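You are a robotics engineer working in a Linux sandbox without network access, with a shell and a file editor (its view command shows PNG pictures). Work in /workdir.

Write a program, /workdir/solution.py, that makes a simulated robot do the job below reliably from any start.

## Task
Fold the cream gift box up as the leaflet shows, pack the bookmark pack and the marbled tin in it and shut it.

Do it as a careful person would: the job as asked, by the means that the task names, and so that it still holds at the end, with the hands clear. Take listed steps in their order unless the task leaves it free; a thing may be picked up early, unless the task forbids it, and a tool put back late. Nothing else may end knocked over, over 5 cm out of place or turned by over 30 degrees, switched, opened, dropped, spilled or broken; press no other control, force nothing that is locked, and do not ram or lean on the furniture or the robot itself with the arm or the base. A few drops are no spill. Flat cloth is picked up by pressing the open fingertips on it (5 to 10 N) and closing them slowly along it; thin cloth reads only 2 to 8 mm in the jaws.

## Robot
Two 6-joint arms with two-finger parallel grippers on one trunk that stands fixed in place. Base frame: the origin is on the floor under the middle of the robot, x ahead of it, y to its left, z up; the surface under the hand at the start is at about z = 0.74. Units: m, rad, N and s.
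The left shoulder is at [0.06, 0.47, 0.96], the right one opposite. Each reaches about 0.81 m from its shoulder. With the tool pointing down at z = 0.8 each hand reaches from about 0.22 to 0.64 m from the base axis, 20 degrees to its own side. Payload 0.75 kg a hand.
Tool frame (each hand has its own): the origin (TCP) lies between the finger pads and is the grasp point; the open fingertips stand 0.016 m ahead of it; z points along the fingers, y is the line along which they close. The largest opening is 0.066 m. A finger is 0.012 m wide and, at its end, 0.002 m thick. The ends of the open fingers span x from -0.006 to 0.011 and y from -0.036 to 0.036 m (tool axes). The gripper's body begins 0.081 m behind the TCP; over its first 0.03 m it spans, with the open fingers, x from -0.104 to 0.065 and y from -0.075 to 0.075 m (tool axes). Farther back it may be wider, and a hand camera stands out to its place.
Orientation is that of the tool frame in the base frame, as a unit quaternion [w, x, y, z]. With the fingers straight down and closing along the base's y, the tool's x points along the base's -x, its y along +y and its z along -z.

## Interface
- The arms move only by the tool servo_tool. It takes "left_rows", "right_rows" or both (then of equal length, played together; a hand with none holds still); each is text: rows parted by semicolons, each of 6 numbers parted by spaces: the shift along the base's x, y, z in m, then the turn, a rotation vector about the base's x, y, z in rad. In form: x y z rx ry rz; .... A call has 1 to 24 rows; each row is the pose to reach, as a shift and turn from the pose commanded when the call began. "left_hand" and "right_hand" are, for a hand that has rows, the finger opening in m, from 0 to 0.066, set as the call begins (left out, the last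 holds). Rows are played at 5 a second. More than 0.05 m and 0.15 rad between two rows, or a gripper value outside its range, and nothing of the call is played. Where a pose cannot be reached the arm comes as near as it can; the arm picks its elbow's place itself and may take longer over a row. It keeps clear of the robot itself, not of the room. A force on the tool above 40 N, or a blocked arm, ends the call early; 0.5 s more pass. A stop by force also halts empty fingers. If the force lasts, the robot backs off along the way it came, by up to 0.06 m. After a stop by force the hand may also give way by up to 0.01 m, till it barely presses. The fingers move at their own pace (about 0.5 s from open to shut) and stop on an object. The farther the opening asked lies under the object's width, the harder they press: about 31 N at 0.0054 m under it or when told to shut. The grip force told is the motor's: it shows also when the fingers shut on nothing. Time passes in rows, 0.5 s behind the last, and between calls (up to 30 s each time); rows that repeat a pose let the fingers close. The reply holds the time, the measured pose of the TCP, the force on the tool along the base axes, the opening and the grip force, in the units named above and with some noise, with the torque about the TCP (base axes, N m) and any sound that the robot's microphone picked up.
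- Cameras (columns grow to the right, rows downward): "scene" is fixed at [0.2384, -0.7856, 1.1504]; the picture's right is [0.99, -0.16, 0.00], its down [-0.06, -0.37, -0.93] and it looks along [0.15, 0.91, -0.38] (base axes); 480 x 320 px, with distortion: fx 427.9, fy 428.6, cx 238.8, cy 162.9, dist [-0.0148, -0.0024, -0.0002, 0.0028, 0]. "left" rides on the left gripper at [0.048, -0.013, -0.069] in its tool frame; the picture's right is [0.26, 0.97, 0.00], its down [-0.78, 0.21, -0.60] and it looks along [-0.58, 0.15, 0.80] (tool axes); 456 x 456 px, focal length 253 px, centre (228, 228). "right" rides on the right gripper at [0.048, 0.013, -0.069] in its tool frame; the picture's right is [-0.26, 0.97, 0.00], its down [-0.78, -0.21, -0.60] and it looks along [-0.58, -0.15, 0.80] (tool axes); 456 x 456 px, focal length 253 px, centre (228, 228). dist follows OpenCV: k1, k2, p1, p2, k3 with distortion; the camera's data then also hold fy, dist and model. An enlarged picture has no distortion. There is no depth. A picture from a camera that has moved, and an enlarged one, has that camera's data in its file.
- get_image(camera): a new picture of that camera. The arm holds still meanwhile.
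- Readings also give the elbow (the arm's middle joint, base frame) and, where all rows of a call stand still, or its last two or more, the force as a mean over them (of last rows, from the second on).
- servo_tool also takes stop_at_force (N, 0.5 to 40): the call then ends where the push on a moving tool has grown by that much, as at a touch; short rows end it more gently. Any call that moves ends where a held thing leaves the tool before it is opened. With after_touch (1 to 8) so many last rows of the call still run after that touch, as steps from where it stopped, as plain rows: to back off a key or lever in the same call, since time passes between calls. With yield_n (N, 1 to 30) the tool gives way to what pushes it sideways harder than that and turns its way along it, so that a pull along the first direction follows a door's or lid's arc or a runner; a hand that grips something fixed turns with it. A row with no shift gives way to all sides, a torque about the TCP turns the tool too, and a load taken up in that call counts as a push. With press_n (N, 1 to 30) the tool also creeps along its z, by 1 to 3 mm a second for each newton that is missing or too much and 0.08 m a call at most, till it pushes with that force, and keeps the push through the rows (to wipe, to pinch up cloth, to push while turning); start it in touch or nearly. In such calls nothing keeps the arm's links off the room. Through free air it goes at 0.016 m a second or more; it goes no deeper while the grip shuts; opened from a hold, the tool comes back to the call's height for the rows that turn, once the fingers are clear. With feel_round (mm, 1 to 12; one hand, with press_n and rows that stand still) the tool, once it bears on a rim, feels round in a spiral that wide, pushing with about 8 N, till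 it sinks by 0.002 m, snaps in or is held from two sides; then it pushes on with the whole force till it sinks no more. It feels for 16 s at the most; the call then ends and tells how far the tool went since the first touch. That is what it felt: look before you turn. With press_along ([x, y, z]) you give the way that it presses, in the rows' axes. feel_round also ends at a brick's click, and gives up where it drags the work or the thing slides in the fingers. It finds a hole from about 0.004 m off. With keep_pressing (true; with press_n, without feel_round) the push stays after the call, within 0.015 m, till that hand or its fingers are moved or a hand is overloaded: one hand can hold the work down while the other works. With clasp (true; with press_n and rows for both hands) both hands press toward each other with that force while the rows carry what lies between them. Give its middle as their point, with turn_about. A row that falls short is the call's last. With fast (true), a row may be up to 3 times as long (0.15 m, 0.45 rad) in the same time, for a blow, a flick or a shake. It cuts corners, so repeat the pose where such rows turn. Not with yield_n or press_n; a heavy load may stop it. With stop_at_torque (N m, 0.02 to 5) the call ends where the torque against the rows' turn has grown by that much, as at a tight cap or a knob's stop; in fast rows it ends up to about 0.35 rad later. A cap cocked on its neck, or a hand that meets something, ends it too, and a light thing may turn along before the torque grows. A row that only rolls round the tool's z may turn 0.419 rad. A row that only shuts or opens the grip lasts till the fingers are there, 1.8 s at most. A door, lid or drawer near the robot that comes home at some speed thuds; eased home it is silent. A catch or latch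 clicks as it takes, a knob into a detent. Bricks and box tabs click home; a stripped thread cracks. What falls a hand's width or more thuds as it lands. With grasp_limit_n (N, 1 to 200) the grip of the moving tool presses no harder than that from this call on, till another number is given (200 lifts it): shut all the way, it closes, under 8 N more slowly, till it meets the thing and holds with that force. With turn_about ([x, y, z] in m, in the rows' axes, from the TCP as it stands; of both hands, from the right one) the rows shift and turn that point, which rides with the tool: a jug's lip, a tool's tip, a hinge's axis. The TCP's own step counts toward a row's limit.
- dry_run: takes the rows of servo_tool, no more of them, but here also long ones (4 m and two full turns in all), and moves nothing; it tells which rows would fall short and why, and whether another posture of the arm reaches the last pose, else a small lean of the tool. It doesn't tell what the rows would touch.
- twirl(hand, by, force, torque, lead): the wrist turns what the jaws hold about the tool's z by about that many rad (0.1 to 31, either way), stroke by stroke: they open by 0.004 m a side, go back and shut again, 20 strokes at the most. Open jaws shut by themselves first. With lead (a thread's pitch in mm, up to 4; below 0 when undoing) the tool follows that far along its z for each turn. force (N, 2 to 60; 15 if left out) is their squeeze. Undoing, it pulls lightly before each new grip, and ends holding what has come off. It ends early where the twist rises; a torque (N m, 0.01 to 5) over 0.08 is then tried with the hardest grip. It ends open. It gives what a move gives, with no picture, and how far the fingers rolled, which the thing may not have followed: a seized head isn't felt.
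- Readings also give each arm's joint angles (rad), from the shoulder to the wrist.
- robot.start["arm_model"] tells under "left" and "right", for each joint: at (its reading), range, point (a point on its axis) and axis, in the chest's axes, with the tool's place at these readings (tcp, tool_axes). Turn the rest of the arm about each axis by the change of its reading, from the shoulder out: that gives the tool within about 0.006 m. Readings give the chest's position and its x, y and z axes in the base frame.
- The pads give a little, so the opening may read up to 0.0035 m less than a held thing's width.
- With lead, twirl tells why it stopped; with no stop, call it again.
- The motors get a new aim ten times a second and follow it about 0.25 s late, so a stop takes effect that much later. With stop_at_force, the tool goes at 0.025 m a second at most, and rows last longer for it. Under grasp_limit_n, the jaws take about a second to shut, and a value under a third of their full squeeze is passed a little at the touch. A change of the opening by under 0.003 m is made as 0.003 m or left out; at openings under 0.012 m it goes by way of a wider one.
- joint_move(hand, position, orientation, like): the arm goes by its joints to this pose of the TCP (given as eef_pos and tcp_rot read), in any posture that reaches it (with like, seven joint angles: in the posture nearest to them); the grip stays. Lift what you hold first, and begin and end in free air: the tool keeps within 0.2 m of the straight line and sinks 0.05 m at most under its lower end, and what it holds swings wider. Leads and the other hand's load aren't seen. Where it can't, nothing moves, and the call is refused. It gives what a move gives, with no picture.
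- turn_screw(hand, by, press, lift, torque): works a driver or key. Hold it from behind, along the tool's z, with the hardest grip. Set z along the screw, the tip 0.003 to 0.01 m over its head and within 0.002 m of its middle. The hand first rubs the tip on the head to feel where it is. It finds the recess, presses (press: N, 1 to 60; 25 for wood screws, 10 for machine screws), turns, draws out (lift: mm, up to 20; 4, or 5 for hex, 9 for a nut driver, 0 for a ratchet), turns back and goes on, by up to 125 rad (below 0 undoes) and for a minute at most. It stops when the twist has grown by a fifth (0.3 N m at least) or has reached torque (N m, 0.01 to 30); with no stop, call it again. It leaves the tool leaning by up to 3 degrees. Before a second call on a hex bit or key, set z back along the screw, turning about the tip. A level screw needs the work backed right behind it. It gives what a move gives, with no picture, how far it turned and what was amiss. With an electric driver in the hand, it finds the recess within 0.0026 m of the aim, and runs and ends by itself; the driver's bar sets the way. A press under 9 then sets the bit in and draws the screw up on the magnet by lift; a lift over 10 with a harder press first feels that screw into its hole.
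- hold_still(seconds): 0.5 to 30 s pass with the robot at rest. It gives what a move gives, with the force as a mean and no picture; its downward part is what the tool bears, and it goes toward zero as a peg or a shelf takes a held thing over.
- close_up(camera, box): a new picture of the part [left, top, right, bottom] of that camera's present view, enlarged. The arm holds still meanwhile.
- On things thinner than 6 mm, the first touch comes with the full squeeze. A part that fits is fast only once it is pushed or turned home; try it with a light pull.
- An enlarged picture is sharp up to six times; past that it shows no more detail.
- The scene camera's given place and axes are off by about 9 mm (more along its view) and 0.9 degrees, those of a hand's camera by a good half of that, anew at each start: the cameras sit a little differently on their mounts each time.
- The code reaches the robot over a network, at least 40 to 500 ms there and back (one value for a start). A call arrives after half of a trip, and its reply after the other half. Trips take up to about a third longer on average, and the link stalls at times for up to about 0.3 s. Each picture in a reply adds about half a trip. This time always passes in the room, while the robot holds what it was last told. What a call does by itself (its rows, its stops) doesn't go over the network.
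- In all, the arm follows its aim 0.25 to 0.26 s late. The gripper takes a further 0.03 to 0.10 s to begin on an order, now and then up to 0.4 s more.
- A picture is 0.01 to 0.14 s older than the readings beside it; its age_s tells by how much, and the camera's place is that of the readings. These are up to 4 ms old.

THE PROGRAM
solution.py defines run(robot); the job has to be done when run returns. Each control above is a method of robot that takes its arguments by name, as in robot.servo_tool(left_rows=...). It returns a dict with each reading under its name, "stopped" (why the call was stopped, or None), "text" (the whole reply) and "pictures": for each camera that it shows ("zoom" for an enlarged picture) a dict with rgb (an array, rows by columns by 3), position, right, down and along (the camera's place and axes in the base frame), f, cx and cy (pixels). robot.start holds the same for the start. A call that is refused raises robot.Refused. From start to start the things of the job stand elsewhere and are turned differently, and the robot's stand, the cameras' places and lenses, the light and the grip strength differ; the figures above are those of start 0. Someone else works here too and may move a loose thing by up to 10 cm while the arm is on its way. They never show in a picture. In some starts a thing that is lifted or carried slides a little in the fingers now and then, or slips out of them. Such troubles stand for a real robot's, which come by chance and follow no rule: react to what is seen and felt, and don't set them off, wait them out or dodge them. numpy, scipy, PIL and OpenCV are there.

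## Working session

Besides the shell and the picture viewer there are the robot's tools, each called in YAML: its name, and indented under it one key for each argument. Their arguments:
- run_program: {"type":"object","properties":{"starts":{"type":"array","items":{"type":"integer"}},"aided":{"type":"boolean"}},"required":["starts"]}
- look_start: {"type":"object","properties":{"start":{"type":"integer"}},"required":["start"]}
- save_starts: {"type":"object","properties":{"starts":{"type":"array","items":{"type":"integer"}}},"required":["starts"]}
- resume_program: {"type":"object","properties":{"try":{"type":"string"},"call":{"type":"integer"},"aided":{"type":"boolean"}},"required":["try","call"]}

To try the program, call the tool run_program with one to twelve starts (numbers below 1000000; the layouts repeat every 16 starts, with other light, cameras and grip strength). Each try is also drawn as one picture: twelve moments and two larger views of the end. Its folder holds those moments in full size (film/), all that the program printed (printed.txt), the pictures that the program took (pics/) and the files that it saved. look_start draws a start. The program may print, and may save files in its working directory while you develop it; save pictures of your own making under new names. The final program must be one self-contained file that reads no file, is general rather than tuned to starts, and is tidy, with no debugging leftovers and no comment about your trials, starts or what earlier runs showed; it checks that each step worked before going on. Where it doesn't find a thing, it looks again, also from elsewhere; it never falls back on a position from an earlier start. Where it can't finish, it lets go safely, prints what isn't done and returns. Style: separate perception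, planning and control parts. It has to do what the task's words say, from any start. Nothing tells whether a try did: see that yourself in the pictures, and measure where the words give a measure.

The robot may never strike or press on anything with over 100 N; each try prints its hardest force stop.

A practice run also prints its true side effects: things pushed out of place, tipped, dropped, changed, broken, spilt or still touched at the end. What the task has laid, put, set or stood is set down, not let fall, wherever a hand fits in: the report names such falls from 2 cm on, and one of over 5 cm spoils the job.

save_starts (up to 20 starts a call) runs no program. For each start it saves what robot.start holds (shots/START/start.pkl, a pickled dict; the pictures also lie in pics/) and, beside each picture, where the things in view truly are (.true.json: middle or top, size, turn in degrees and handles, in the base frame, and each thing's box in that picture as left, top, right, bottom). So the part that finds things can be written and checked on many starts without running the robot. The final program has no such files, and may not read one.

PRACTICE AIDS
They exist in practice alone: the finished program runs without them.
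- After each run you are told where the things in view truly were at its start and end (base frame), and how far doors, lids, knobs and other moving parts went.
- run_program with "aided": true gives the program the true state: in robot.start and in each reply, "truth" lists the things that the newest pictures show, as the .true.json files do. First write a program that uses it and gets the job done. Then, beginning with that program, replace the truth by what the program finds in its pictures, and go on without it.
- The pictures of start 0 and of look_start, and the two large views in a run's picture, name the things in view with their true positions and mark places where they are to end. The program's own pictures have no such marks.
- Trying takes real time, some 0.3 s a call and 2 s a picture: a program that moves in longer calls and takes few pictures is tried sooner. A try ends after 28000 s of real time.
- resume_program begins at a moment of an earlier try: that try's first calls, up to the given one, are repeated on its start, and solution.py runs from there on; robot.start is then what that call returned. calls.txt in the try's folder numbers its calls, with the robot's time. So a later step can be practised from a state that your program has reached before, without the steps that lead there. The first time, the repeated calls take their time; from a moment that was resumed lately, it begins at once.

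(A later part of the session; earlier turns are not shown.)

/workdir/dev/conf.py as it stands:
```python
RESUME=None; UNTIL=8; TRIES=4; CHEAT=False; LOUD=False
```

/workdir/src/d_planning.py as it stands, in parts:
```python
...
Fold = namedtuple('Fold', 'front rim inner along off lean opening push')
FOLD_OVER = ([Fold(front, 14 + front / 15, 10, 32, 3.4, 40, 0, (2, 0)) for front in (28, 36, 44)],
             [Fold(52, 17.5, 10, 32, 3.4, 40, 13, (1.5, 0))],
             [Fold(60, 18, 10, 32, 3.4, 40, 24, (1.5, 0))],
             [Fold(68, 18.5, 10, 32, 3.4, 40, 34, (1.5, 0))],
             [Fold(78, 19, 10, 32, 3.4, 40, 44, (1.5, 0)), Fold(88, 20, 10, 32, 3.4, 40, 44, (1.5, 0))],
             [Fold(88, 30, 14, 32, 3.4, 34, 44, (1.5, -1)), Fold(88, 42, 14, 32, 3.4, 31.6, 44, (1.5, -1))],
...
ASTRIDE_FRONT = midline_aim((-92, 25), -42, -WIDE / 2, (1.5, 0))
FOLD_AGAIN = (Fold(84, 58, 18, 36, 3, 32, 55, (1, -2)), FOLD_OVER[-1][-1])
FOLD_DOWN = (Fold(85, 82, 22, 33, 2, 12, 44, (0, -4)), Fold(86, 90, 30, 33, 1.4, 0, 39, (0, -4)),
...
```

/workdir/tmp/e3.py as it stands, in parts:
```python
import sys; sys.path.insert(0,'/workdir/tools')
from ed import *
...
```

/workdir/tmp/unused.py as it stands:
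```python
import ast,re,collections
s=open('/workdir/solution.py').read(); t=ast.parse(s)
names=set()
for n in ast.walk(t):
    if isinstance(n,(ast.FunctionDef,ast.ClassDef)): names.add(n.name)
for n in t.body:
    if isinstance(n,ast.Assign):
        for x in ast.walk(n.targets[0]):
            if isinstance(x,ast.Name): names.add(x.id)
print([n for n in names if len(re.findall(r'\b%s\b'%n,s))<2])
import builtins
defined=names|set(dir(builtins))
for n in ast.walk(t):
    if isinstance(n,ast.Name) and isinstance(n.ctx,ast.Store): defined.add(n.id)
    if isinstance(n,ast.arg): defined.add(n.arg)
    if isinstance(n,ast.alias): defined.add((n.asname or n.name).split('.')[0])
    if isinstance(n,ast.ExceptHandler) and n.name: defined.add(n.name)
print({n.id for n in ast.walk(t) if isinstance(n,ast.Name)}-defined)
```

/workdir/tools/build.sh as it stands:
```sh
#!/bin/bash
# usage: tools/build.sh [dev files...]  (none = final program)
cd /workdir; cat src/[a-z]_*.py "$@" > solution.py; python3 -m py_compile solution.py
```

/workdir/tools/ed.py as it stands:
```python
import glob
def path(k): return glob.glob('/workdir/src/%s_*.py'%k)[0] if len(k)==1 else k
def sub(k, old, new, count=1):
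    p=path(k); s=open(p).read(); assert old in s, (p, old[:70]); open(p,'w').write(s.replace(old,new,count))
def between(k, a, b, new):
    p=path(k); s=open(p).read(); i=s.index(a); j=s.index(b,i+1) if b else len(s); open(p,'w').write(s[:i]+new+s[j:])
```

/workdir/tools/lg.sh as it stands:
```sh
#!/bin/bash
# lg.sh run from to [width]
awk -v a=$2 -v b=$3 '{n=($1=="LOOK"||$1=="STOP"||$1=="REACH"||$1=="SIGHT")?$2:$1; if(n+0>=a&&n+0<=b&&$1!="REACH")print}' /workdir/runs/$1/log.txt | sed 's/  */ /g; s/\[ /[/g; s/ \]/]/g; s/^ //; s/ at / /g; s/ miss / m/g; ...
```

```bash
cd /workdir; cat > tmp/e4.py <<'E'
import sys; sys.path.insert(0,'/workdir/tools')
from ed import *
sub('d','''(1, -2)), FOLD_OVER[-1][-1])''','''(1, -2)), Fold(84, 70, 20, 33, 2.5, 22, 44, (0, -2)))''')
E
python3 tmp/e4.py; tools/lg.sh 079_start99 142 283 300 | grep -E "^LOOK|STOP" | sed -E 's/ (nfe|nbe|ffe|fbe)=[^ ]+//g; s/ tries.*d\[/ d[/; s/bias \[[^]]*\] //' | cut -c1-110; tools/lg.sh 079_start104 312 320 300 | sed -E 's/ (nfe|nbe|ffe|fbe|ns|fs)=[^ ]+//g' | cut -c1-120; tools/lg.sh 078_start105 238 243 120
```

```text
LOOK 145 l box ok=1 q=0.89 n=92 d[0.5 -0.6 -0.3] err [2.9 -3.3 -0.6]
LOOK 154 l box ok=1 q=0.82 n=111 d[5.2 -1. 0.] err [2.6 -2.3 -0.6] ns=16/14~2
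LOOK 163 l box ok=1 q=0.92 n=91 d[6.3 -0.4 0.6] err [1.1 -1.7 -0.5] ns=34/32~1
LOOK 178 l box ok=0 q=0.41 n=96 d[2.2 -5.5 -0.9] err [-6.7 -3.2 -2.9] ns=78/70~2
LOOK 181 l box ok=1 q=0.93 n=181 d[10.5 -3.8 1.7] err [1.6 -1.5 -0.2] ns=70/70~1
LOOK 198 l box ok=0 q=0.42 n=111 d[3.3 -1.8 0.8] err [-1.1 -1.6 -0.4] ns=84/80~2
LOOK 201 l box ok=1 q=0.90 n=209 d[6.3 -2.2 0.9] err [1.9 -2. -0.3] ns=80/80~1
LOOK 206 l box ok=1 q=0.90 n=110 d[0. -0.2 0.1] err [1.9 -2.1 -0.1] ns=80/80~2
LOOK 212 l box ok=1 q=0.87 n=132 d[2.9 -2.9 -1.1] err [1.5 -2.1 -0.1] ns=80/80~2
LOOK 215 l box ok=1 q=0.78 n=117 d[0.2 0.2 -0.1] err [1.8 -1.9 -0.2] ns=81/80~0
LOOK 230 l box ok=1 q=0.85 n=115 d[6.5 -0.7 0.4] err [1.6 -1.6 -0.3] ns=81/81~0
LOOK 233 l box ok=1 q=0.87 n=93 d[1. -1.5 0.2] err [2.6 -3.1 -0.1] ns=81/81~2
LOOK 242 l box ok=1 q=0.76 n=109 d[-6.1 1.9 0.] err [3.4 -4.7 -0.1] ns=81/80~2 fs=15/15~3
LOOK 251 l box ok=1 q=0.90 n=81 d[-11.1 3.5 0.2] err [4.6 -4. -0.3] ns=81/80~2 fs=36/33~2
LOOK 265 l box ok=1 q=0.89 n=79 d[-5.7 1. -0.6] err [4.4 -3. -0.2] ns=81/80~2 fs=68/66~1
STOP 270 row 1 (left hand): the held thing left the tool; 
LOOK 283 l box ok=1 q=0.87 n=89 d[-3.8 0.5 -0.3] err [4.1 -2.7 -0.3] ns=81/80~2 fs=85/84~1
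312 t563 R n9 [1.9 -68. 47.2] m[1.9 -0.5 0.1] w65.9 F[-6. -7. 3.] g0 | fr=93 ri=41 in=3
313 t564 R n2 [2.2 -60.9 48.6] m[2.2 -4.2 -4.3] w54.4 F[-6. -6. 2.] g0 | fr=94 ri=52 in=6
314 t565 R n2 [2.7 -56.6 51.] m[2.7 -3.3 2.1] w43.7 F[-7. -11. 7.] g0 | fr=94 ri=58 in=9
315 t567 L n5 [2.9 99.5 71.] m[2.9 -0.5 -2.] w30.3 F[9. -5. -6.] g0 | fr=94 ri=59 in=8
316 t568 L n2 [1.7 104.9 13.3] m[1.7 -1.1 -3.7] w59.6 F[-1. 1. 4.] g0 | fr=94 ri=59 in=8
317 t570 L n4 [1.8 105. 5.2] m[1.8 -1. 0.2] w59.9 F[1. 0. 18.] g1 | fr=93 ri=59 in=8
318 t571 R n2 [2.9 -53.1 50.9] m[2.9 -0.3 8.8] w42.2 F[-11. -17. 17.] g0 | fr=93 ri=60 in=17
319 t572 R n3 [3.7 -50.3 52.3] m[3.7 2.1 16.6] w37.4 F[3. 1. 5.] g0 | fr=92 ri=64 in=22
STOP 319 row 3 (right hand): 40 N (the readings are from after the stop); 
320 t574 R n1 [3.4 -50. 55.5] m[-0.3 0.3 -0.9] w34.4 F[1. 1. -1.] g0 | fr=91 ri=63 in=17
LOOK 238 l box ok=1 q=0.79 n=238 tries=1 cpu0.3 spot [379.4 134.8 -13.3] d[-0.1 -3. 0.3] bias [0.1 1.2 0.3] err [-1.3 -6
239 t375 R n7 [-5.4 -104.5 99.5] m[-5.4 -0.5 2.5] w66.0 F[-4. -8. 4.] g0 | ri=7 nfe=-12 nbe=90 ffe=-7 fbe=90
240 t376 R n3 [-5. -103.2 76.3] m[-5. 0.8 1.3] w66.0 F[1. 1. 3.] g0 | ri=7 nfe=-12 nbe=90 ffe=-7 fbe=90
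241 t378 L n5 [-0.1 190.2 3.5] m[-0.1 0.2 0.] w39.9 F[-1. 1. 10.] g0 R n5 [-2.6 -100.9 7.4] m[-2.6 3.1 2.4] w60.1 F[-3. 
242 t380 L n10 [-2. 155.6 3.6] m[7.9 111.6 0.1] w39.8 F[1. -3. 2.] g0 R n10 [9.3 -134.9 10.1] m[-48.7 107.1 5.1] w60.1 F
STOP 242 row 5 (left hand): 40 N (the readings are from after the stop); 
243 t380 L n1 [-3.1 162.1 5.] m[-1.1 6.5 -2.6] w40.0 F[7. -1. -6.] g0 | ri=6 ns=85 nfe=-12 nbe=89 ffe=-7
```

```bash
cd /workdir; echo "RESUME=None; UNTIL=13; TRIES=8; CHEAT=False; LOUD=False" > dev/conf.py; python3 tmp/unused.py; awk 'length>120' src/*.py; rm -rf src_080; cp -r src src_080; tools/build.sh dev/h1.py
```

```text
['persistent_id', '__getitem__', '_take', 'persistent_load']
{'CHEAT', 'TRIES', 'EXP', 'RESUME', 'UNTIL', 'LOUD'}
```

run_program:
  starts: [102,108,109,110,111,112,113,114,115,116]
  aided: true

```text
start 102: the program ran to its end; ended at 904 s after 583 calls; force stops 0; side effects: none; picture: runs/080_start102/film.png
truly, at the start (base frame, m): cream gift box middle [0.478, 0.05, 0.741], turned -28.0 degrees; bookmark pack middle [0.583, -0.241, 0.749], turned 134.0 degrees; cream gift box inside top [0.479, 0.051, 0.743], turned -28.0 degrees; marbled tin middle [0.423, -0.223, 0.75], turned -40.0 degrees; cream gift box left side middle [0.376, 0.104, 0.741], turned to 0.0 degrees (shut 90.0, open 0.0); cream gift box left front ear middle [0.333, 0.022, 0.742], turned to 0.0 degrees (shut 90.0, open 0.0); cream gift box left back ear middle [0.419, 0.183, 0.741], turned to 0.0 degrees (shut 90.0, open 0.0); cream gift box front wall middle [0.435, -0.03, 0.742], turned to 0.0 degrees (shut 90.0, open 0.0); cream gift box wall top middle [0.423, -0.054, 0.742], turned to -0.0 degrees (shut 90.0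, open 0.0); cream gift box inner wall middle [0.41, -0.077, 0.742], turned to -0.0 degrees (shut 90.0, open 0.0); cream gift box back wall middle [0.52, 0.129, 0.741], turned to 0.0 degrees (shut 90.0, open 0.0); cream gift box left lid wing middle [0.47, 0.256, 0.741], turned to 0.0 degrees (shut 90.0, open 0.0); cream gift box right front ear middle [0.536, -0.086, 0.741], turned to -0.0 degrees (shut 90.0, open 0.0); cream gift box lid middle [0.56, 0.204, 0.741], turned to 0.0 degrees (shut 90.0, open 0.0); cream gift box right side middle [0.58, -0.005, 0.741], turned to -0.0 degrees (shut 90.0, open 0.0); cream gift box right back ear middle [0.622, 0.075, 0.741], turned to 0.0 degrees (shut 90.0, open 0.0)
truly, at the end (base frame, m): cream gift box middle [0.366, -0.023, 0.741], turned -11.0 degrees; bookmark pack middle [0.333, -0.015, 0.752], turned 169.0 degrees; cream gift box inside top [0.367, -0.022, 0.743], turned -11.0 degrees; marbled tin middle [0.396, -0.025, 0.753], turned -17.0 degrees; cream gift box wall top middle [0.354, -0.086, 0.789], turned to 81.3 degrees (shut 90.0, open 0.0); cream gift box front wall middle [0.353, -0.089, 0.765], turned to 89.4 degrees (shut 90.0, open 0.0); cream gift box inner wall middle [0.355, -0.082, 0.766], turned to 97.7 degrees (shut 90.0, open 0.0); cream gift box lid flap middle [0.356, -0.078, 0.767], turned to 86.0 degrees (shut 90.0, open 0.0); cream gift box right front ear middle [0.415, -0.098, 0.765], turned to 89.6 degrees (shut 90.0, open 0.0); cream gift box left front ear middle [0.293, -0.074, 0.765], turned to 89.6 degrees (shut 90.0, open 0.0); cream gift box left back ear middle [0.314, 0.051, 0.765], turned to 89.6 degrees (shut 90.0, open 0.0); cream gift box back wall middle [0.379, 0.043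, 0.765], turned to 87.4 degrees (shut 90.0, open 0.0); cream gift box lid middle [0.368, -0.017, 0.787], turned to 93.6 degrees (shut 90.0, open 0.0); cream gift box right lid wing middle [0.452, -0.036, 0.77], turned to 92.5 degrees (shut 90.0, open 0.0); cream gift box right side middle [0.456, -0.041, 0.765], turned to 89.4 degrees (shut 90.0, open 0.0); cream gift box right back ear middle [0.442, 0.026, 0.765], turned to 89.6 degrees (shut 90.0, open 0.0)
truly, parts that move: cream gift box left side turns from 90 (shut) to 0 (open) degrees: 0 at the start, 0 to 142.1 on the way, 89.4 at the end; cream gift box left front ear turns from 90 (shut) to 0 (open) degrees: 0 at the start, -16.7 to 148 on the way, 89.6 at the end; cream gift box left back ear turns from 90 (shut) to 0 (open) degrees: 0 at the start, -16.6 to 161.1 on the way, 89.6 at the end; cream gift box front wall turns from 90 (shut) to 0 (open) degrees: 0 at the start, -0.2 to 90.8 on the way, 89.4 at the end; cream gift box wall top turns from 90 (shut) to 0 (open) degrees: -0 at the start, -0.1 to 98.3 on the way, 81.3 at the end; cream gift box inner wall turns from 90 (shut) to 0 (open) degrees: -0 at the start, -1.3 to 109 on the way, 97.7 at the end; cream gift box back wall turns from 90 (shut) to 0 (open) degrees: 0 at the start, -8.4 to 90.6 on the way, 87.4 at the end; cream gift box left lid wing turns from 90 (shut) to 0 (open) degrees: 0 at the start, 0 to 161.4 on the way, 90.2 at the end
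0 things @0-48 t75 [482.3  47.8 -28.4] 
1 room @48-48 t75 [482.3  47.8 -28.4] 
2 ready @48-103 t162 [391.6 131.4  -1.8] 
3 up @103-247 t370 [391.9 137.1  -3. ] ns=84 nfe=-5 nbe=-5 fs=86 ffe=-12 fbe=-12
4 wall @247-259 t386 [390.6 141.   -3.2] ri=8 ns=84 nfe=-5 nbe=-5 fs=86 ffe=-12 fbe=-12
5 in @259-310 t478 [406.3 136.7  -8.1] ri=8 ns=84 nbe=90 fs=85 ffe=-12 fbe=89
6 in @310-359 t559 [381.4  -3.3 -11.2] ri=8 ns=85 nfe=82 nbe=89 fs=85 ffe=83 fbe=88
7 wall @359-398 t627 [380.5  -2.4 -11.7] fr=90 ri=79 in=100 ns=89 nfe=90 nbe=88 fs=89 ffe=90 fbe=88
8 up @398-488 t764 [366.4 -24.2 -11.6] fr=90 ri=79 in=100 fl=50 nfe=90 nbe=88 nw=94 ffe=90 fbe=88 fw=94
9 wall @488-504 t792 [368.1 -25.8 -10.5] fr=90 ri=79 in=100 fl=49 ns=89 nfe=90 nbe=89 nw=90 fs=89 ffe=90 fbe=89
10 pack @504-528 t824 [367.4 -24.3 -10.8] fr=90 ri=79 in=100 ba=39 fl=49 ns=89 nfe=90 nbe=89 nw=90 fs=89 ffe=90 fbe=89
11 tin @528-550 t851 [368.8 -23.9 -11.1] fr=90 ri=79 in=100 ba=39 fl=49 nbe=89 nw=90 fs=89 ffe=90 fbe=89 fw=94
12 box @550-581 t897 [368.6 -24.7 -11.1] fr=89 ri=81 in=98 ba=87 li=94 fl=86 ns=89 nfe=90 nbe=90 nw=90 ffe=90 fw=92

start 108: the program ran to its end; ended at 822 s after 504 calls; force stops 0; side effects: none; picture: runs/080_start108/film.png
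truly, at the start (base frame, m): cream gift box middle [0.387, 0.029, 0.741], turned 2.0 degrees; bookmark pack middle [0.295, -0.261, 0.749], turned -161.0 degrees; cream gift box inside top [0.387, 0.031, 0.743], turned 2.0 degrees; marbled tin middle [0.39, -0.251, 0.75], turned 44.0 degrees; cream gift box back wall middle [0.384, 0.119, 0.741], turned to -0.0 degrees (shut 90.0, open 0.0); cream gift box left side middle [0.272, 0.026, 0.741], turned to 0.0 degrees (shut 90.0, open 0.0); cream gift box left back ear middle [0.269, 0.115, 0.741], turned to 0.0 degrees (shut 90.0, open 0.0); cream gift box inner wall middle [0.391, -0.115, 0.741], turned to 0.0 degrees (shut 90.0, open 0.0); cream gift box front wall middle [0.389, -0.061, 0.741], turned to -0.0 degrees (shut 90.0, open 0.0); cream gift box wall top middle [0.39, -0.088, 0.741], turned to -0.0 degrees (shut 90.0, open 0.0); cream gift box left front ear middle [0.274, -0.067, 0.741], turned to -0.0 degrees (shut 90.0, open 0.0); cream gift box lid middle [0.382, 0.204, 0.741], turned to -0.0 degrees (shut 90.0, open 0.0); cream gift box right side middle [0.502, 0.032, 0.741], turned to 0.0 degrees (shut 90.0, open 0.0); cream gift box right back ear middle [0.499, 0.122, 0.741], turned to 0.0 degrees (shut 90.0, open 0.0); cream gift box left lid wing middle [0.277, 0.204, 0.741], turned to 0.0 degrees (shut 90.0, open 0.0); cream gift box right front ear middle [0.504, -0.06, 0.741], turned to -0.0 degrees (shut 90.0, open 0.0)
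truly, at the end (base frame, m): cream gift box middle [0.387, -0.019, 0.741], turned 1.0 degrees; bookmark pack middle [0.356, -0.02, 0.752], turned -179.0 degrees; cream gift box inside top [0.387, -0.017, 0.743], turned 1.0 degrees; cream gift box wall top middle [0.389, -0.083, 0.789], turned to 84.9 degrees (shut 90.0, open 0.0); cream gift box left front ear middle [0.326, -0.084, 0.765], turned to 89.6 degrees (shut 90.0, open 0.0); cream gift box front wall middle [0.389, -0.086, 0.765], turned to 89.4 degrees (shut 90.0, open 0.0); cream gift box inner wall middle [0.389, -0.079, 0.766], turned to 94.3 degrees (shut 90.0, open 0.0); cream gift box lid flap middle [0.389, -0.074, 0.764], turned to 84.6 degrees (shut 90.0, open 0.0); cream gift box back wall middle [0.386, 0.048, 0.765], turned to 87.5 degrees (shut 90.0, open 0.0); cream gift box left back ear middle [0.321, 0.043, 0.765], turned to 89.7 degrees (shut 90.0, open 0.0); cream gift box lid middle [0.387, -0.012, 0.786], turned to 95.0 degrees (shut 90.0, open 0.0); cream gift box right back ear middle [0.451, 0.046, 0.765], turned to 89.7 degrees (shut 90.0, open 0.0); cream gift box left side middle [0.296, -0.021, 0.765], turned to 89.6 degrees (shut 90.0, open 0.0); cream gift box left lid wing middle [0.3, -0.016, 0.768], turned to 89.8 degrees (shut 90.0, open 0.0); cream gift box right lid wing middle [0.473, -0.012, 0.768], turned to 92.9 degrees (shut 90.0, open 0.0); cream gift box right side middle [0.479, -0.017, 0.765], turned to 89.6 degrees (shut 90.0, open 0.0)
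truly, parts that move: cream gift box back wall turns from 90 (shut) to 0 (open) degrees: -0 at the start, -6.1 to 90.5 on the way, 87.5 at the end; cream gift box left side turns from 90 (shut) to 0 (open) degrees: 0 at the start, 0 to 143.2 on the way, 89.6 at the end; cream gift box left back ear turns from 90 (shut) to 0 (open) degrees: 0 at the start, -19.5 to 160.8 on the way, 89.7 at the end; cream gift box inner wall turns from 90 (shut) to 0 (open) degrees: 0 at the start, -1.3 to 107.2 on the way, 94.3 at the end; cream gift box front wall turns from 90 (shut) to 0 (open) degrees: -0 at the start, -0.2 to 91.3 on the way, 89.4 at the end; cream gift box wall top turns from 90 (shut) to 0 (open) degrees: -0 at the start, -0 to 98.1 on the way, 84.9 at the end; cream gift box left front ear turns from 90 (shut) to 0 (open) degrees: -0 at the start, -19.6 to 151.7 on the way, 89.6 at the end; cream gift box lid turns from 90 (shut) to 0 (open) degrees: -0 at the start, -0.1 to 95 on the way, 95 at the end
0 things @0-47 t72 [386.7  30.2   1.9] 
1 room @47-47 t72 [386.7  30.2   1.9] 
2 ready @47-81 t138 [392.5 117.4   2.6] 
3 up @81-171 t270 [386.  122.5   3.3] ns=83 nfe=-7 nbe=-7 fs=83 ffe=-5 fbe=-5
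4 wall @171-192 t298 [389.7 142.4   3.4] ri=7 ns=82 nfe=-7 nbe=-7 fs=82 ffe=-5 fbe=-5
5 in @192-223 t360 [388.8 144.5   3.7] ri=7 ns=83 nbe=90 fs=82 ffe=-5 fbe=88
6 in @223-264 t435 [389.5   0.3   2.7] ri=7 ns=83 nfe=82 nbe=89 fs=82 ffe=82 fbe=88
7 wall @264-303 t505 [388.7   2.5   3.1] fr=90 ri=80 in=99 ns=89 nfe=90 nbe=89 fs=89 ffe=90 fbe=88
8 up @303-402 t664 [385.6 -18.7   1.9] fr=90 ri=80 in=99 fl=50 nfe=90 nbe=88 nw=96 fs=89 fbe=87 fw=95
9 wall @402-418 t692 [387.6 -19.2   2.1] fr=90 ri=80 in=99 fl=50 ns=89 nfe=90 nbe=89 nw=90 fs=89 ffe=90 fbe=88
10 pack @418-440 t722 [387.  -17.8   2.2] fr=90 ri=80 in=99 ba=36 fl=50 ns=89 nfe=90 nbe=89 nw=90 ffe=90 fbe=88
11 tin @440-463 t750 [387.  -16.7   2. ] fr=90 ri=80 in=99 ba=36 fl=50 ns=89 nfe=90 nbe=89 nw=90 ffe=90 fw=94
12 box @463-502 t814 [386.7 -15.7   1.7] fr=89 ri=85 in=94 ba=88 li=95 fl=85 ns=90 nfe=90 nw=90 fs=90 ffe=90 fw=93

start 109: the program ran to its end; ended at 1183 s after 624 calls; force stops 0; side effects: none; picture: runs/080_start109/film.png
truly, at the start (base frame, m): cream gift box middle [0.53, 0.281, 0.741], turned -38.0 degrees; bookmark pack middle [0.529, -0.024, 0.749], turned 117.0 degrees; cream gift box inside top [0.531, 0.282, 0.743], turned -38.0 degrees; marbled tin middle [0.366, 0.04, 0.75], turned -156.0 degrees; cream gift box left back ear middle [0.494, 0.422, 0.741], turned to 0.0 degrees (shut 90.0, open 0.0); cream gift box left side middle [0.439, 0.352, 0.741], turned to 0.0 degrees (shut 90.0, open 0.0); cream gift box left lid wing middle [0.557, 0.485, 0.741], turned to 0.0 degrees (shut 90.0, open 0.0); cream gift box left front ear middle [0.382, 0.279, 0.741], turned to -0.0 degrees (shut 90.0, open 0.0); cream gift box back wall middle [0.585, 0.352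, 0.741], turned to -0.0 degrees (shut 90.0, open 0.0); cream gift box lid middle [0.638, 0.419, 0.741], turned to -0.0 degrees (shut 90.0, open 0.0); cream gift box front wall middle [0.474, 0.21, 0.741], turned to -0.0 degrees (shut 90.0, open 0.0); cream gift box wall top middle [0.457, 0.188, 0.741], turned to -0.0 degrees (shut 90.0, open 0.0); cream gift box inner wall middle [0.441, 0.168, 0.741], turned to 0.0 degrees (shut 90.0, open 0.0); cream gift box lid flap middle [0.687, 0.482, 0.741], turned to 0.0 degrees (shut 90.0, open 0.0); cream gift box right back ear middle [0.675, 0.28, 0.741], turned to 0.0 degrees (shut 90.0, open 0.0); cream gift box right side middle [0.62, 0.21, 0.741], turned to 0.0 degrees (shut 90.0, open 0.0)
truly, at the end (base frame, m): cream gift box middle [0.394, -0.022, 0.741], turned 0.0 degrees; bookmark pack middle [0.359, -0.02, 0.752], turned 180.0 degrees; cream gift box inside top [0.394, -0.02, 0.743], turned 0.0 degrees; cream gift box wall top middle [0.394, -0.085, 0.789], turned to 85.8 degrees (shut 90.0, open 0.0); cream gift box front wall middle [0.394, -0.088, 0.765], turned to 89.4 degrees (shut 90.0, open 0.0); cream gift box inner wall middle [0.394, -0.081, 0.766], turned to 93.3 degrees (shut 90.0, open 0.0); cream gift box lid flap middle [0.394, -0.077, 0.768], turned to 86.6 degrees (shut 90.0, open 0.0); cream gift box left back ear middle [0.328, 0.042, 0.765], turned to 89.5 degrees (shut 90.0, open 0.0); cream gift box back wall middle [0.393, 0.046, 0.765], turned to 87.4 degrees (shut 90.0, open 0.0); cream gift box lid middle [0.393, -0.014, 0.788], turned to 93.0 degrees (shut 90.0, open 0.0); cream gift box left lid wing middle [0.306, -0.017, 0.77], turned to 88.9 degrees (shut 90.0, open 0.0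); cream gift box left side middle [0.302, -0.022, 0.765], turned to 89.2 degrees (shut 90.0, open 0.0); cream gift box right back ear middle [0.459, 0.042, 0.765], turned to 89.5 degrees (shut 90.0, open 0.0); cream gift box right lid wing middle [0.478, -0.017, 0.771], turned to 98.7 degrees (shut 90.0, open 0.0); cream gift box right side middle [0.485, -0.021, 0.765], turned to 89.2 degrees (shut 90.0, open 0.0)
truly, parts that move: cream gift box left back ear turns from 90 (shut) to 0 (open) degrees: 0 at the start, -26.8 to 162.1 on the way, 89.5 at the end; cream gift box left side turns from 90 (shut) to 0 (open) degrees: 0 at the start, -0.1 to 145.8 on the way, 89.2 at the end; cream gift box left lid wing turns from 90 (shut) to 0 (open) degrees: 0 at the start, 0 to 159.4 on the way, 88.9 at the end; cream gift box left front ear turns from 90 (shut) to 0 (open) degrees: -0 at the start, -26.9 to 152.8 on the way, 89.6 at the end; cream gift box back wall turns from 90 (shut) to 0 (open) degrees: -0 at the start, -11.4 to 90.6 on the way, 87.4 at the end; cream gift box lid turns from 90 (shut) to 0 (open) degrees: -0 at the start, -0.2 to 93 on the way, 93 at the end; cream gift box front wall turns from 90 (shut) to 0 (open) degrees: -0 at the start, -0.8 to 92.3 on the way, 89.4 at the end; cream gift box wall top turns from 90 (shut) to 0 (open) degrees: -0 at the start, -0.2 to 98.5 on the way, 85.8 at the end
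0 things @0-47 t89 [526.1 278.4 -38.2] 
Trouble: the bookmark pack cannot be made out @68
1 room @47-113 t219 [526.1 278.4 -38.2] 
2 ready @113-175 t336 [399.5 130.7  -1.2] 
3 up @175-265 t497 [398.3 125.4  -0. ] ns=84 nfe=-12 nbe=-12 fs=84 ffe=-8 fbe=-8
4 wall @265-286 t531 [391.1 142.7  -1. ] ri=8 ns=84 nfe=-12 nbe=-12 fs=84 ffe=-8 fbe=-8
5 in @286-318 t602 [389.6 144.5  -0.9] ri=8 ns=85 nbe=91 fs=84 ffe=-8 fbe=90
6 in @318-362 t691 [391.7   7.5  -2.1] ri=8 ns=84 nfe=82 nbe=91 fs=82 ffe=84 fbe=89
7 wall @362-401 t773 [389.7   8.5  -2.3] fr=90 ri=80 in=99 ns=89 nfe=90 nbe=91 fs=89 ffe=90 fbe=85
8 up @401-533 t1015 [387.7 -22.2   0.1] fr=90 ri=80 in=99 fl=56 nfe=90 nbe=90 nw=95 fs=89 fbe=85 fw=100
9 wall @533-549 t1048 [387.7 -23.1   0.5] fr=90 ri=80 in=99 fl=54 ns=89 nfe=90 nbe=90 nw=89 fs=89 ffe=90 fbe=89
10 pack @549-571 t1085 [389.6 -22.4   0.3] fr=90 ri=80 in=99 ba=38 fl=54 ns=89 nfe=90 nbe=90 nw=89 fbe=89 fw=100
11 tin @571-591 t1118 [390.  -22.6   0.4] fr=90 ri=80 in=99 ba=38 fl=54 nfe=90 nw=89 fs=89 ffe=90 fbe=89 fw=100
12 box @591-622 t1175 [389.5 -22.5  -0.1] fr=89 ri=86 in=93 ba=87 li=93 fl=87 ns=89 nfe=90 nbe=90 nw=89 ffe=90 fw=99

start 110: the program ran to its end; ended at 991 s after 513 calls; force stops 0; side effects: none; picture: runs/080_start110/film.png
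truly, at the start (base frame, m): cream gift box middle [0.401, 0.061, 0.741], turned 3.0 degrees; bookmark pack middle [0.429, -0.28, 0.749], turned 19.0 degrees; cream gift box inside top [0.401, 0.063, 0.743], turned 3.0 degrees; marbled tin middle [0.334, -0.26, 0.75], turned -5.0 degrees; cream gift box left side middle [0.286, 0.054, 0.741], turned to 0.0 degrees (shut 90.0, open 0.0); cream gift box left back ear middle [0.281, 0.144, 0.741], turned to 0.0 degrees (shut 90.0, open 0.0); cream gift box back wall middle [0.396, 0.151, 0.741], turned to -0.0 degrees (shut 90.0, open 0.0); cream gift box left front ear middle [0.292, -0.038, 0.741], turned to -0.0 degrees (shut 90.0, open 0.0); cream gift box front wall middle [0.406, -0.029, 0.741], turned to -0.0 degrees (shut 90.0, open 0.0); cream gift box wall top middle [0.408, -0.056, 0.741], turned to -0.0 degrees (shut 90.0, open 0.0); cream gift box inner wall middle [0.41, -0.082, 0.741], turned to 0.0 degrees (shut 90.0, open 0.0); cream gift box left lid wing middle [0.287, 0.233, 0.741], turned to 0.0 degrees (shut 90.0, open 0.0); cream gift box right side middle [0.516, 0.068, 0.741], turned to 0.0 degrees (shut 90.0, open 0.0); cream gift box lid middle [0.391, 0.236, 0.741], turned to -0.0 degrees (shut 90.0, open 0.0); cream gift box right back ear middle [0.511, 0.157, 0.741], turned to 0.0 degrees (shut 90.0, open 0.0); cream gift box right front ear middle [0.521, -0.025, 0.741], turned to -0.0 degrees (shut 90.0, open 0.0)
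truly, at the end (base frame, m): cream gift box middle [0.39, -0.039, 0.741], turned 5.0 degrees; bookmark pack middle [0.356, -0.043, 0.752], turned 6.0 degrees; cream gift box inside top [0.39, -0.037, 0.743], turned 5.0 degrees; marbled tin middle [0.421, -0.035, 0.753], turned 31.0 degrees; cream gift box wall top middle [0.396, -0.102, 0.789], turned to 88.7 degrees (shut 90.0, open 0.0); cream gift box front wall middle [0.397, -0.105, 0.765], turned to 89.4 degrees (shut 90.0, open 0.0); cream gift box inner wall middle [0.396, -0.098, 0.766], turned to 90.4 degrees (shut 90.0, open 0.0); cream gift box lid flap middle [0.396, -0.094, 0.769], turned to 86.7 degrees (shut 90.0, open 0.0); cream gift box left lid wing middle [0.303, -0.043, 0.771], turned to 90.0 degrees (shut 90.0, open 0.0); cream gift box left side middle [0.299, -0.048, 0.765], turned to 89.2 degrees (shut 90.0, open 0.0); cream gift box lid middle [0.39, -0.032, 0.788], turned to 92.8 degrees (shut 90.0, open 0.0); cream gift box back wall middle [0.384, 0.029, 0.765], turned to 87.3 degrees (shut 90.0, open 0.0); cream gift box left back ear middle [0.319, 0.018, 0.765], turned to 89.4 degrees (shut 90.0, open 0.0); cream gift box right back ear middle [0.449, 0.031, 0.765], turned to 89.4 degrees (shut 90.0, open 0.0); cream gift box right lid wing middle [0.476, -0.026, 0.771], turned to 93.2 degrees (shut 90.0, open 0.0); cream gift box right side middle [0.482, -0.03, 0.765], turned to 89.2 degrees (shut 90.0, open 0.0)
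truly, parts that move: cream gift box left side turns from 90 (shut) to 0 (open) degrees: 0 at the start, 0 to 149.3 on the way, 89.2 at the end; cream gift box left back ear turns from 90 (shut) to 0 (open) degrees: 0 at the start, -39.2 to 160.2 on the way, 89.4 at the end; cream gift box back wall turns from 90 (shut) to 0 (open) degrees: -0 at the start, -10 to 90.6 on the way, 87.3 at the end; cream gift box left front ear turns from 90 (shut) to 0 (open) degrees: -0 at the start, -39.2 to 154.6 on the way, 89.6 at the end; cream gift box front wall turns from 90 (shut) to 0 (open) degrees: -0 at the start, -3.3 to 90.6 on the way, 89.4 at the end; cream gift box wall top turns from 90 (shut) to 0 (open) degrees: -0 at the start, -0 to 98.3 on the way, 88.7 at the end; cream gift box inner wall turns from 90 (shut) to 0 (open) degrees: 0 at the start, -1.2 to 109.2 on the way, 90.4 at the end; cream gift box left lid wing turns from 90 (shut) to 0 (open) degrees: 0 at the start, 0 to 162.9 on the way, 90 at the end
0 things @0-47 t88 [407.9  59.1   2.9] 
1 room @47-47 t88 [407.9  59.1   2.9] 
2 ready @47-81 t164 [399.8 120.5   4.9] 
3 up @81-171 t324 [401.7 121.2   5.3] ns=86 nfe=-19 nbe=-19 fs=86 ffe=-14 fbe=-15
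4 wall @171-192 t359 [377.8 143.9   5. ] ri=8 ns=86 nfe=-19 nbe=-19 fs=86 ffe=-14 fbe=-14
5 in @192-224 t433 [379.7 145.4   5.6] ri=8 ns=87 nbe=91 fs=86 ffe=-14 fbe=90
6 in @224-282 t549 [385.8 -12.3   4.5] ri=8 ns=84 nfe=87 nbe=91 fs=87 ffe=82 fbe=90
7 wall @282-321 t630 [386.4 -11.8   4.5] fr=90 ri=80 in=99 ns=89 nfe=90 nbe=90 fs=89 ffe=90 fbe=90
8 up @321-411 t801 [393.4 -44.7   5.1] fr=90 ri=80 in=99 fl=48 nfe=90 nbe=90 nw=96 ffe=90 fbe=89 fw=94
9 wall @411-427 t836 [394.4 -43.6   5.3] fr=90 ri=80 in=99 fl=46 ns=89 nfe=90 nbe=90 nw=90 fs=89 ffe=90 fbe=90
10 pack @427-449 t874 [395.3 -42.7   5.3] fr=90 ri=80 in=99 ba=39 fl=46 ns=89 nfe=90 nbe=90 nw=90 fbe=90 fw=94
Trouble: the tin has moved @458
11 tin @449-480 t924 [395.5 -41.2   5.1] fr=90 ri=80 in=99 ba=39 fl=46 nfe=90 nbe=90 fs=89 ffe=90 fbe=90 fw=94
12 box @480-511 t982 [394.9 -38.7   5.3] fr=89 ri=89 in=90 ba=87 li=93 fl=87 ns=89 nfe=90 nw=90 fs=89 ffe=90 fw=93

start 111: the program ran to its end; ended at 853 s after 494 calls; force stops 0; side effects: none; picture: runs/080_start111/film.png
truly, at the start (base frame, m): cream gift box middle [0.318, -0.036, 0.741], turned -26.0 degrees; bookmark pack middle [0.537, -0.243, 0.749], turned -124.0 degrees; cream gift box inside top [0.319, -0.034, 0.743], turned -26.0 degrees; marbled tin middle [0.398, -0.278, 0.75], turned -24.0 degrees; cream gift box left side middle [0.214, 0.014, 0.741], turned to 0.0 degrees (shut 90.0, open 0.0); cream gift box back wall middle [0.357, 0.046, 0.741], turned to -0.0 degrees (shut 90.0, open 0.0); cream gift box left back ear middle [0.254, 0.095, 0.741], turned to 0.0 degrees (shut 90.0, open 0.0); cream gift box front wall middle [0.279, -0.117, 0.741], turned to -0.0 degrees (shut 90.0, open 0.0); cream gift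 box lid middle [0.394, 0.122, 0.741], turned to -0.0 degrees (shut 90.0, open 0.0); cream gift box left lid wing middle [0.301, 0.17, 0.741], turned to 0.0 degrees (shut 90.0, open 0.0); cream gift box wall top middle [0.267, -0.141, 0.741], turned to -0.0 degrees (shut 90.0, open 0.0); cream gift box right side middle [0.422, -0.086, 0.741], turned to 0.0 degrees (shut 90.0, open 0.0); cream gift box right back ear middle [0.461, -0.005, 0.741], turned to 0.0 degrees (shut 90.0, open 0.0); cream gift box inner wall middle [0.256, -0.165, 0.741], turned to 0.0 degrees (shut 90.0, open 0.0); cream gift box right front ear middle [0.382, -0.169, 0.741], turned to -0.0 degrees (shut 90.0, open 0.0); cream gift box right lid wing middle [0.49, 0.079, 0.741], turned to 0.0 degrees (shut 90.0, open 0.0)
truly, at the end (base frame, m): cream gift box middle [0.371, -0.016, 0.741], turned -6.0 degrees; bookmark pack middle [0.337, -0.011, 0.752], turned -6.0 degrees; cream gift box inside top [0.371, -0.015, 0.743], turned -6.0 degrees; marbled tin middle [0.403, -0.019, 0.753], turned -1.0 degrees; cream gift box wall top middle [0.364, -0.08, 0.789], turned to 89.2 degrees (shut 90.0, open 0.0); cream gift box front wall middle [0.364, -0.083, 0.765], turned to 89.4 degrees (shut 90.0, open 0.0); cream gift box inner wall middle [0.365, -0.076, 0.765], turned to 89.9 degrees (shut 90.0, open 0.0); cream gift box lid flap middle [0.365, -0.071, 0.768], turned to 86.2 degrees (shut 90.0, open 0.0); cream gift box left back ear middle [0.313, 0.054, 0.765], turned to 89.4 degrees (shut 90.0, open 0.0); cream gift box back wall middle [0.378, 0.051, 0.765], turned to 87.4 degrees (shut 90.0, open 0.0); cream gift box right back ear middle [0.443, 0.04, 0.765], turned to 89.4 degrees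 (shut 90.0, open 0.0); cream gift box lid middle [0.372, -0.009, 0.788], turned to 93.4 degrees (shut 90.0, open 0.0); cream gift box left lid wing middle [0.285, -0.003, 0.77], turned to 89.4 degrees (shut 90.0, open 0.0); cream gift box left side middle [0.28, -0.007, 0.765], turned to 89.3 degrees (shut 90.0, open 0.0); cream gift box right lid wing middle [0.457, -0.021, 0.77], turned to 93.0 degrees (shut 90.0, open 0.0); cream gift box right side middle [0.462, -0.026, 0.765], turned to 89.3 degrees (shut 90.0, open 0.0)
truly, parts that move: cream gift box left side turns from 90 (shut) to 0 (open) degrees: 0 at the start, 0 to 149.1 on the way, 89.3 at the end; cream gift box back wall turns from 90 (shut) to 0 (open) degrees: -0 at the start, -8.9 to 90.5 on the way, 87.4 at the end; cream gift box left back ear turns from 90 (shut) to 0 (open) degrees: 0 at the start, -38.2 to 160.8 on the way, 89.4 at the end; cream gift box front wall turns from 90 (shut) to 0 (open) degrees: -0 at the start, -0.2 to 90.6 on the way, 89.4 at the end; cream gift box lid turns from 90 (shut) to 0 (open) degrees: -0 at the start, -0.2 to 93.4 on the way, 93.4 at the end; cream gift box left lid wing turns from 90 (shut) to 0 (open) degrees: 0 at the start, 0 to 162 on the way, 89.4 at the end; cream gift box wall top turns from 90 (shut) to 0 (open) degrees: -0 at the start, -0.2 to 98.3 on the way, 89.2 at the end; cream gift box right side turns from 90 (shut) to 0 (open) degrees: 0 at the start, 0 to 146.7 on the way, 89.3 at the end
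0 things @0-49 t80 [318.7 -33.6 -25.7] 
1 room @49-49 t80 [318.7 -33.6 -25.7] 
2 ready @49-86 t150 [390.9 126.7  -1.8] 
3 up @86-176 t291 [384.4 133.8  -2.7] ns=86 nfe=-17 nbe=-17 fs=86 ffe=-12 fbe=-12
4 wall @176-188 t310 [382.4 141.2  -3.3] ri=8 ns=86 nfe=-17 nbe=-17 fs=86 ffe=-12 fbe=-12
5 in @188-221 t378 [377.9 144.7  -2. ] ri=8 ns=87 nbe=90 fs=86 ffe=-12 fbe=89
6 in @221-263 t459 [383.7   0.6  -4.2] ri=9 ns=87 nfe=83 nbe=90 fs=84 ffe=82 fbe=88
7 wall @263-310 t552 [384.2   2.4  -4.3] fr=90 ri=79 in=100 ns=89 nfe=90 nbe=89 fs=89 ffe=90 fbe=88
8 up @310-400 t700 [367.7 -18.   -6.2] fr=90 ri=80 in=100 fl=57 nbe=89 nw=95 fs=89 ffe=90 fbe=88 fw=94
9 wall @400-416 t730 [369.7 -18.   -6.2] fr=90 ri=80 in=100 ba=38 fl=56 ns=89 nbe=89 nw=89 fs=89 ffe=90 fbe=89
10 pack @416-438 t764 [370.2 -16.6  -6.2] fr=90 ri=80 in=100 ba=38 fl=56 ns=89 nbe=89 nw=89 ffe=90 fbe=89 fw=94
11 tin @438-461 t796 [370.6 -15.5  -6.1] fr=90 ri=80 in=100 ba=38 fl=56 nbe=89 nw=89 fs=89 ffe=90 fbe=89 fw=94
12 box @461-492 t845 [369.6 -15.2  -6.2] fr=89 ri=89 in=90 ba=87 li=93 fl=86 ns=89 nbe=89 nw=89 fs=89 ffe=90 fw=93

start 112: the program ran to its end; ended at 1018 s after 547 calls; force stops 0; side effects: none; picture: runs/080_start112/film.png
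truly, at the start (base frame, m): cream gift box middle [0.37, 0.105, 0.741], turned -176.0 degrees; bookmark pack middle [0.539, -0.246, 0.749], turned 161.0 degrees; cream gift box inside top [0.37, 0.104, 0.743], turned -176.0 degrees; marbled tin middle [0.386, -0.243, 0.75], turned 3.0 degrees; cream gift box back wall middle [0.377, 0.015, 0.741], turned to -0.0 degrees (shut 90.0, open 0.0); cream gift box lid flap middle [0.388, -0.15, 0.741], turned to 0.0 degrees (shut 90.0, open 0.0); cream gift box right side middle [0.255, 0.097, 0.741], turned to 0.0 degrees (shut 90.0, open 0.0); cream gift box right back ear middle [0.262, 0.008, 0.741], turned to 0.0 degrees (shut 90.0, open 0.0); cream gift box front wall middle [0.364, 0.195, 0.741], turned to -0.0 degrees (shut 90.0, open 0.0); cream gift box lid middle [0.383, -0.07, 0.741], turned to -0.0 degrees (shut 90.0, open 0.0); cream gift box left side middle [0.485, 0.113, 0.741], turned to 0.0 degrees (shut 90.0, open 0.0); cream gift box wall top middle [0.362, 0.222, 0.741], turned to -0.0 degrees (shut 90.0, open 0.0); cream gift box right front ear middle [0.249, 0.189, 0.741], turned to -0.0 degrees (shut 90.0, open 0.0); cream gift box right lid wing middle [0.279, -0.08, 0.741], turned to 0.0 degrees (shut 90.0, open 0.0); cream gift box left back ear middle [0.491, 0.024, 0.741], turned to 0.0 degrees (shut 90.0, open 0.0); cream gift box inner wall middle [0.36, 0.248, 0.741], turned to 0.0 degrees (shut 90.0, open 0.0)
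truly, at the end (base frame, m): cream gift box middle [0.388, -0.02, 0.741], turned -9.0 degrees; bookmark pack middle [0.354, -0.015, 0.752], turned 171.0 degrees; cream gift box inside top [0.388, -0.019, 0.743], turned -9.0 degrees; marbled tin middle [0.418, -0.023, 0.753], turned 17.0 degrees; cream gift box wall top middle [0.378, -0.083, 0.789], turned to 84.3 degrees (shut 90.0, open 0.0); cream gift box front wall middle [0.377, -0.086, 0.765], turned to 89.4 degrees (shut 90.0, open 0.0); cream gift box inner wall middle [0.379, -0.079, 0.766], turned to 94.8 degrees (shut 90.0, open 0.0); cream gift box left front ear middle [0.316, -0.073, 0.765], turned to 89.6 degrees (shut 90.0, open 0.0); cream gift box lid flap middle [0.379, -0.075, 0.764], turned to 84.7 degrees (shut 90.0, open 0.0); cream gift box right front ear middle [0.44, -0.092, 0.765], turned to 89.6 degrees (shut 90.0, open 0.0); cream gift box left back ear middle [0.333, 0.052, 0.765], turned to 89.7 degrees (shut 90.0, open 0.0); cream gift box back wall middle [0.398, 0.047, 0.765], turned to 87.5 degrees (shut 90.0, open 0.0); cream gift box lid middle [0.389, -0.013, 0.786], turned to 95.0 degrees (shut 90.0, open 0.0); cream gift box right back ear middle [0.462, 0.032, 0.765], turned to 89.7 degrees (shut 90.0, open 0.0); cream gift box left side middle [0.297, -0.006, 0.765], turned to 89.6 degrees (shut 90.0, open 0.0); cream gift box left lid wing middle [0.303, -0.002, 0.768], turned to 90.5 degrees (shut 90.0, open 0.0)
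truly, parts that move: cream gift box back wall turns from 90 (shut) to 0 (open) degrees: -0 at the start, -7.2 to 90.5 on the way, 87.5 at the end; cream gift box lid flap turns from 90 (shut) to 0 (open) degrees: 0 at the start, 0 to 105.3 on the way, 84.7 at the end; cream gift box right side turns from 90 (shut) to 0 (open) degrees: 0 at the start, 0 to 142.4 on the way, 89.6 at the end; cream gift box right back ear turns from 90 (shut) to 0 (open) degrees: 0 at the start, -17.7 to 159 on the way, 89.7 at the end; cream gift box front wall turns from 90 (shut) to 0 (open) degrees: -0 at the start, -0.2 to 90.9 on the way, 89.4 at the end; cream gift box lid turns from 90 (shut) to 0 (open) degrees: -0 at the start, -0.3 to 95 on the way, 95 at the end; cream gift box left side turns from 90 (shut) to 0 (open) degrees: 0 at the start, 0 to 145.5 on the way, 89.6 at the end; cream gift box wall top turns from 90 (shut) to 0 (open) degrees: -0 at the start, -0.2 to 98.2 on the way, 84.3 at the end
0 things @0-47 t84 [ 367.7  104.4 -175.4] 
1 room @47-47 t84 [ 367.7  104.4 -175.4] 
2 ready @47-113 t217 [384.1 130.7  -5. ] 
3 up @113-214 t387 [387.8 130.9  -5.4] ns=84 nbe=-11 fs=83 ffe=-6 fbe=-6
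4 wall @214-226 t407 [384.7 139.   -5.9] ri=8 ns=84 nfe=-11 nbe=-11 fs=83 ffe=-6 fbe=-6
5 in @226-259 t478 [387.4 141.4  -5.7] ri=8 ns=83 nbe=91 fs=83 ffe=-6 fbe=89
6 in @259-301 t563 [386.   -1.3  -7.2] ri=8 ns=86 nfe=85 nbe=90 fs=84 ffe=83 fbe=89
7 wall @301-342 t646 [386.4  -0.5  -7.5] fr=90 ri=80 in=98 ns=89 nfe=90 nbe=88 fs=89 ffe=90 fbe=89
8 up @342-431 t804 [385.4 -20.9  -8.2] fr=90 ri=80 in=98 fl=49 nfe=90 nbe=88 nw=95 ffe=90 fbe=88 fw=95
9 wall @431-447 t837 [385.2 -21.2  -7.9] fr=90 ri=80 in=98 fl=48 ns=89 nfe=90 nbe=89 nw=90 fs=89 ffe=90 fbe=89
Trouble: the bookmark pack is not in the hand @458
10 pack @447-483 t902 [385.5 -19.9  -8. ] fr=90 ri=80 in=98 ba=40 fl=48 ns=89 nfe=90 nbe=89 nw=90 fbe=89 fw=95
11 tin @483-506 t937 [385.7 -20.5  -7.8] fr=90 ri=80 in=98 fl=48 nfe=90 nbe=89 nw=90 fs=89 ffe=90 fbe=89 fw=95
12 box @506-545 t1009 [385.  -18.7  -8.2] fr=89 ri=84 in=95 ba=88 li=95 fl=85 ns=90 nfe=90 nw=90 fs=90 ffe=90 fw=94

start 113: the program ran to its end; ended at 962 s after 582 calls; force stops 0; side effects: none; picture: runs/080_start113/film.png
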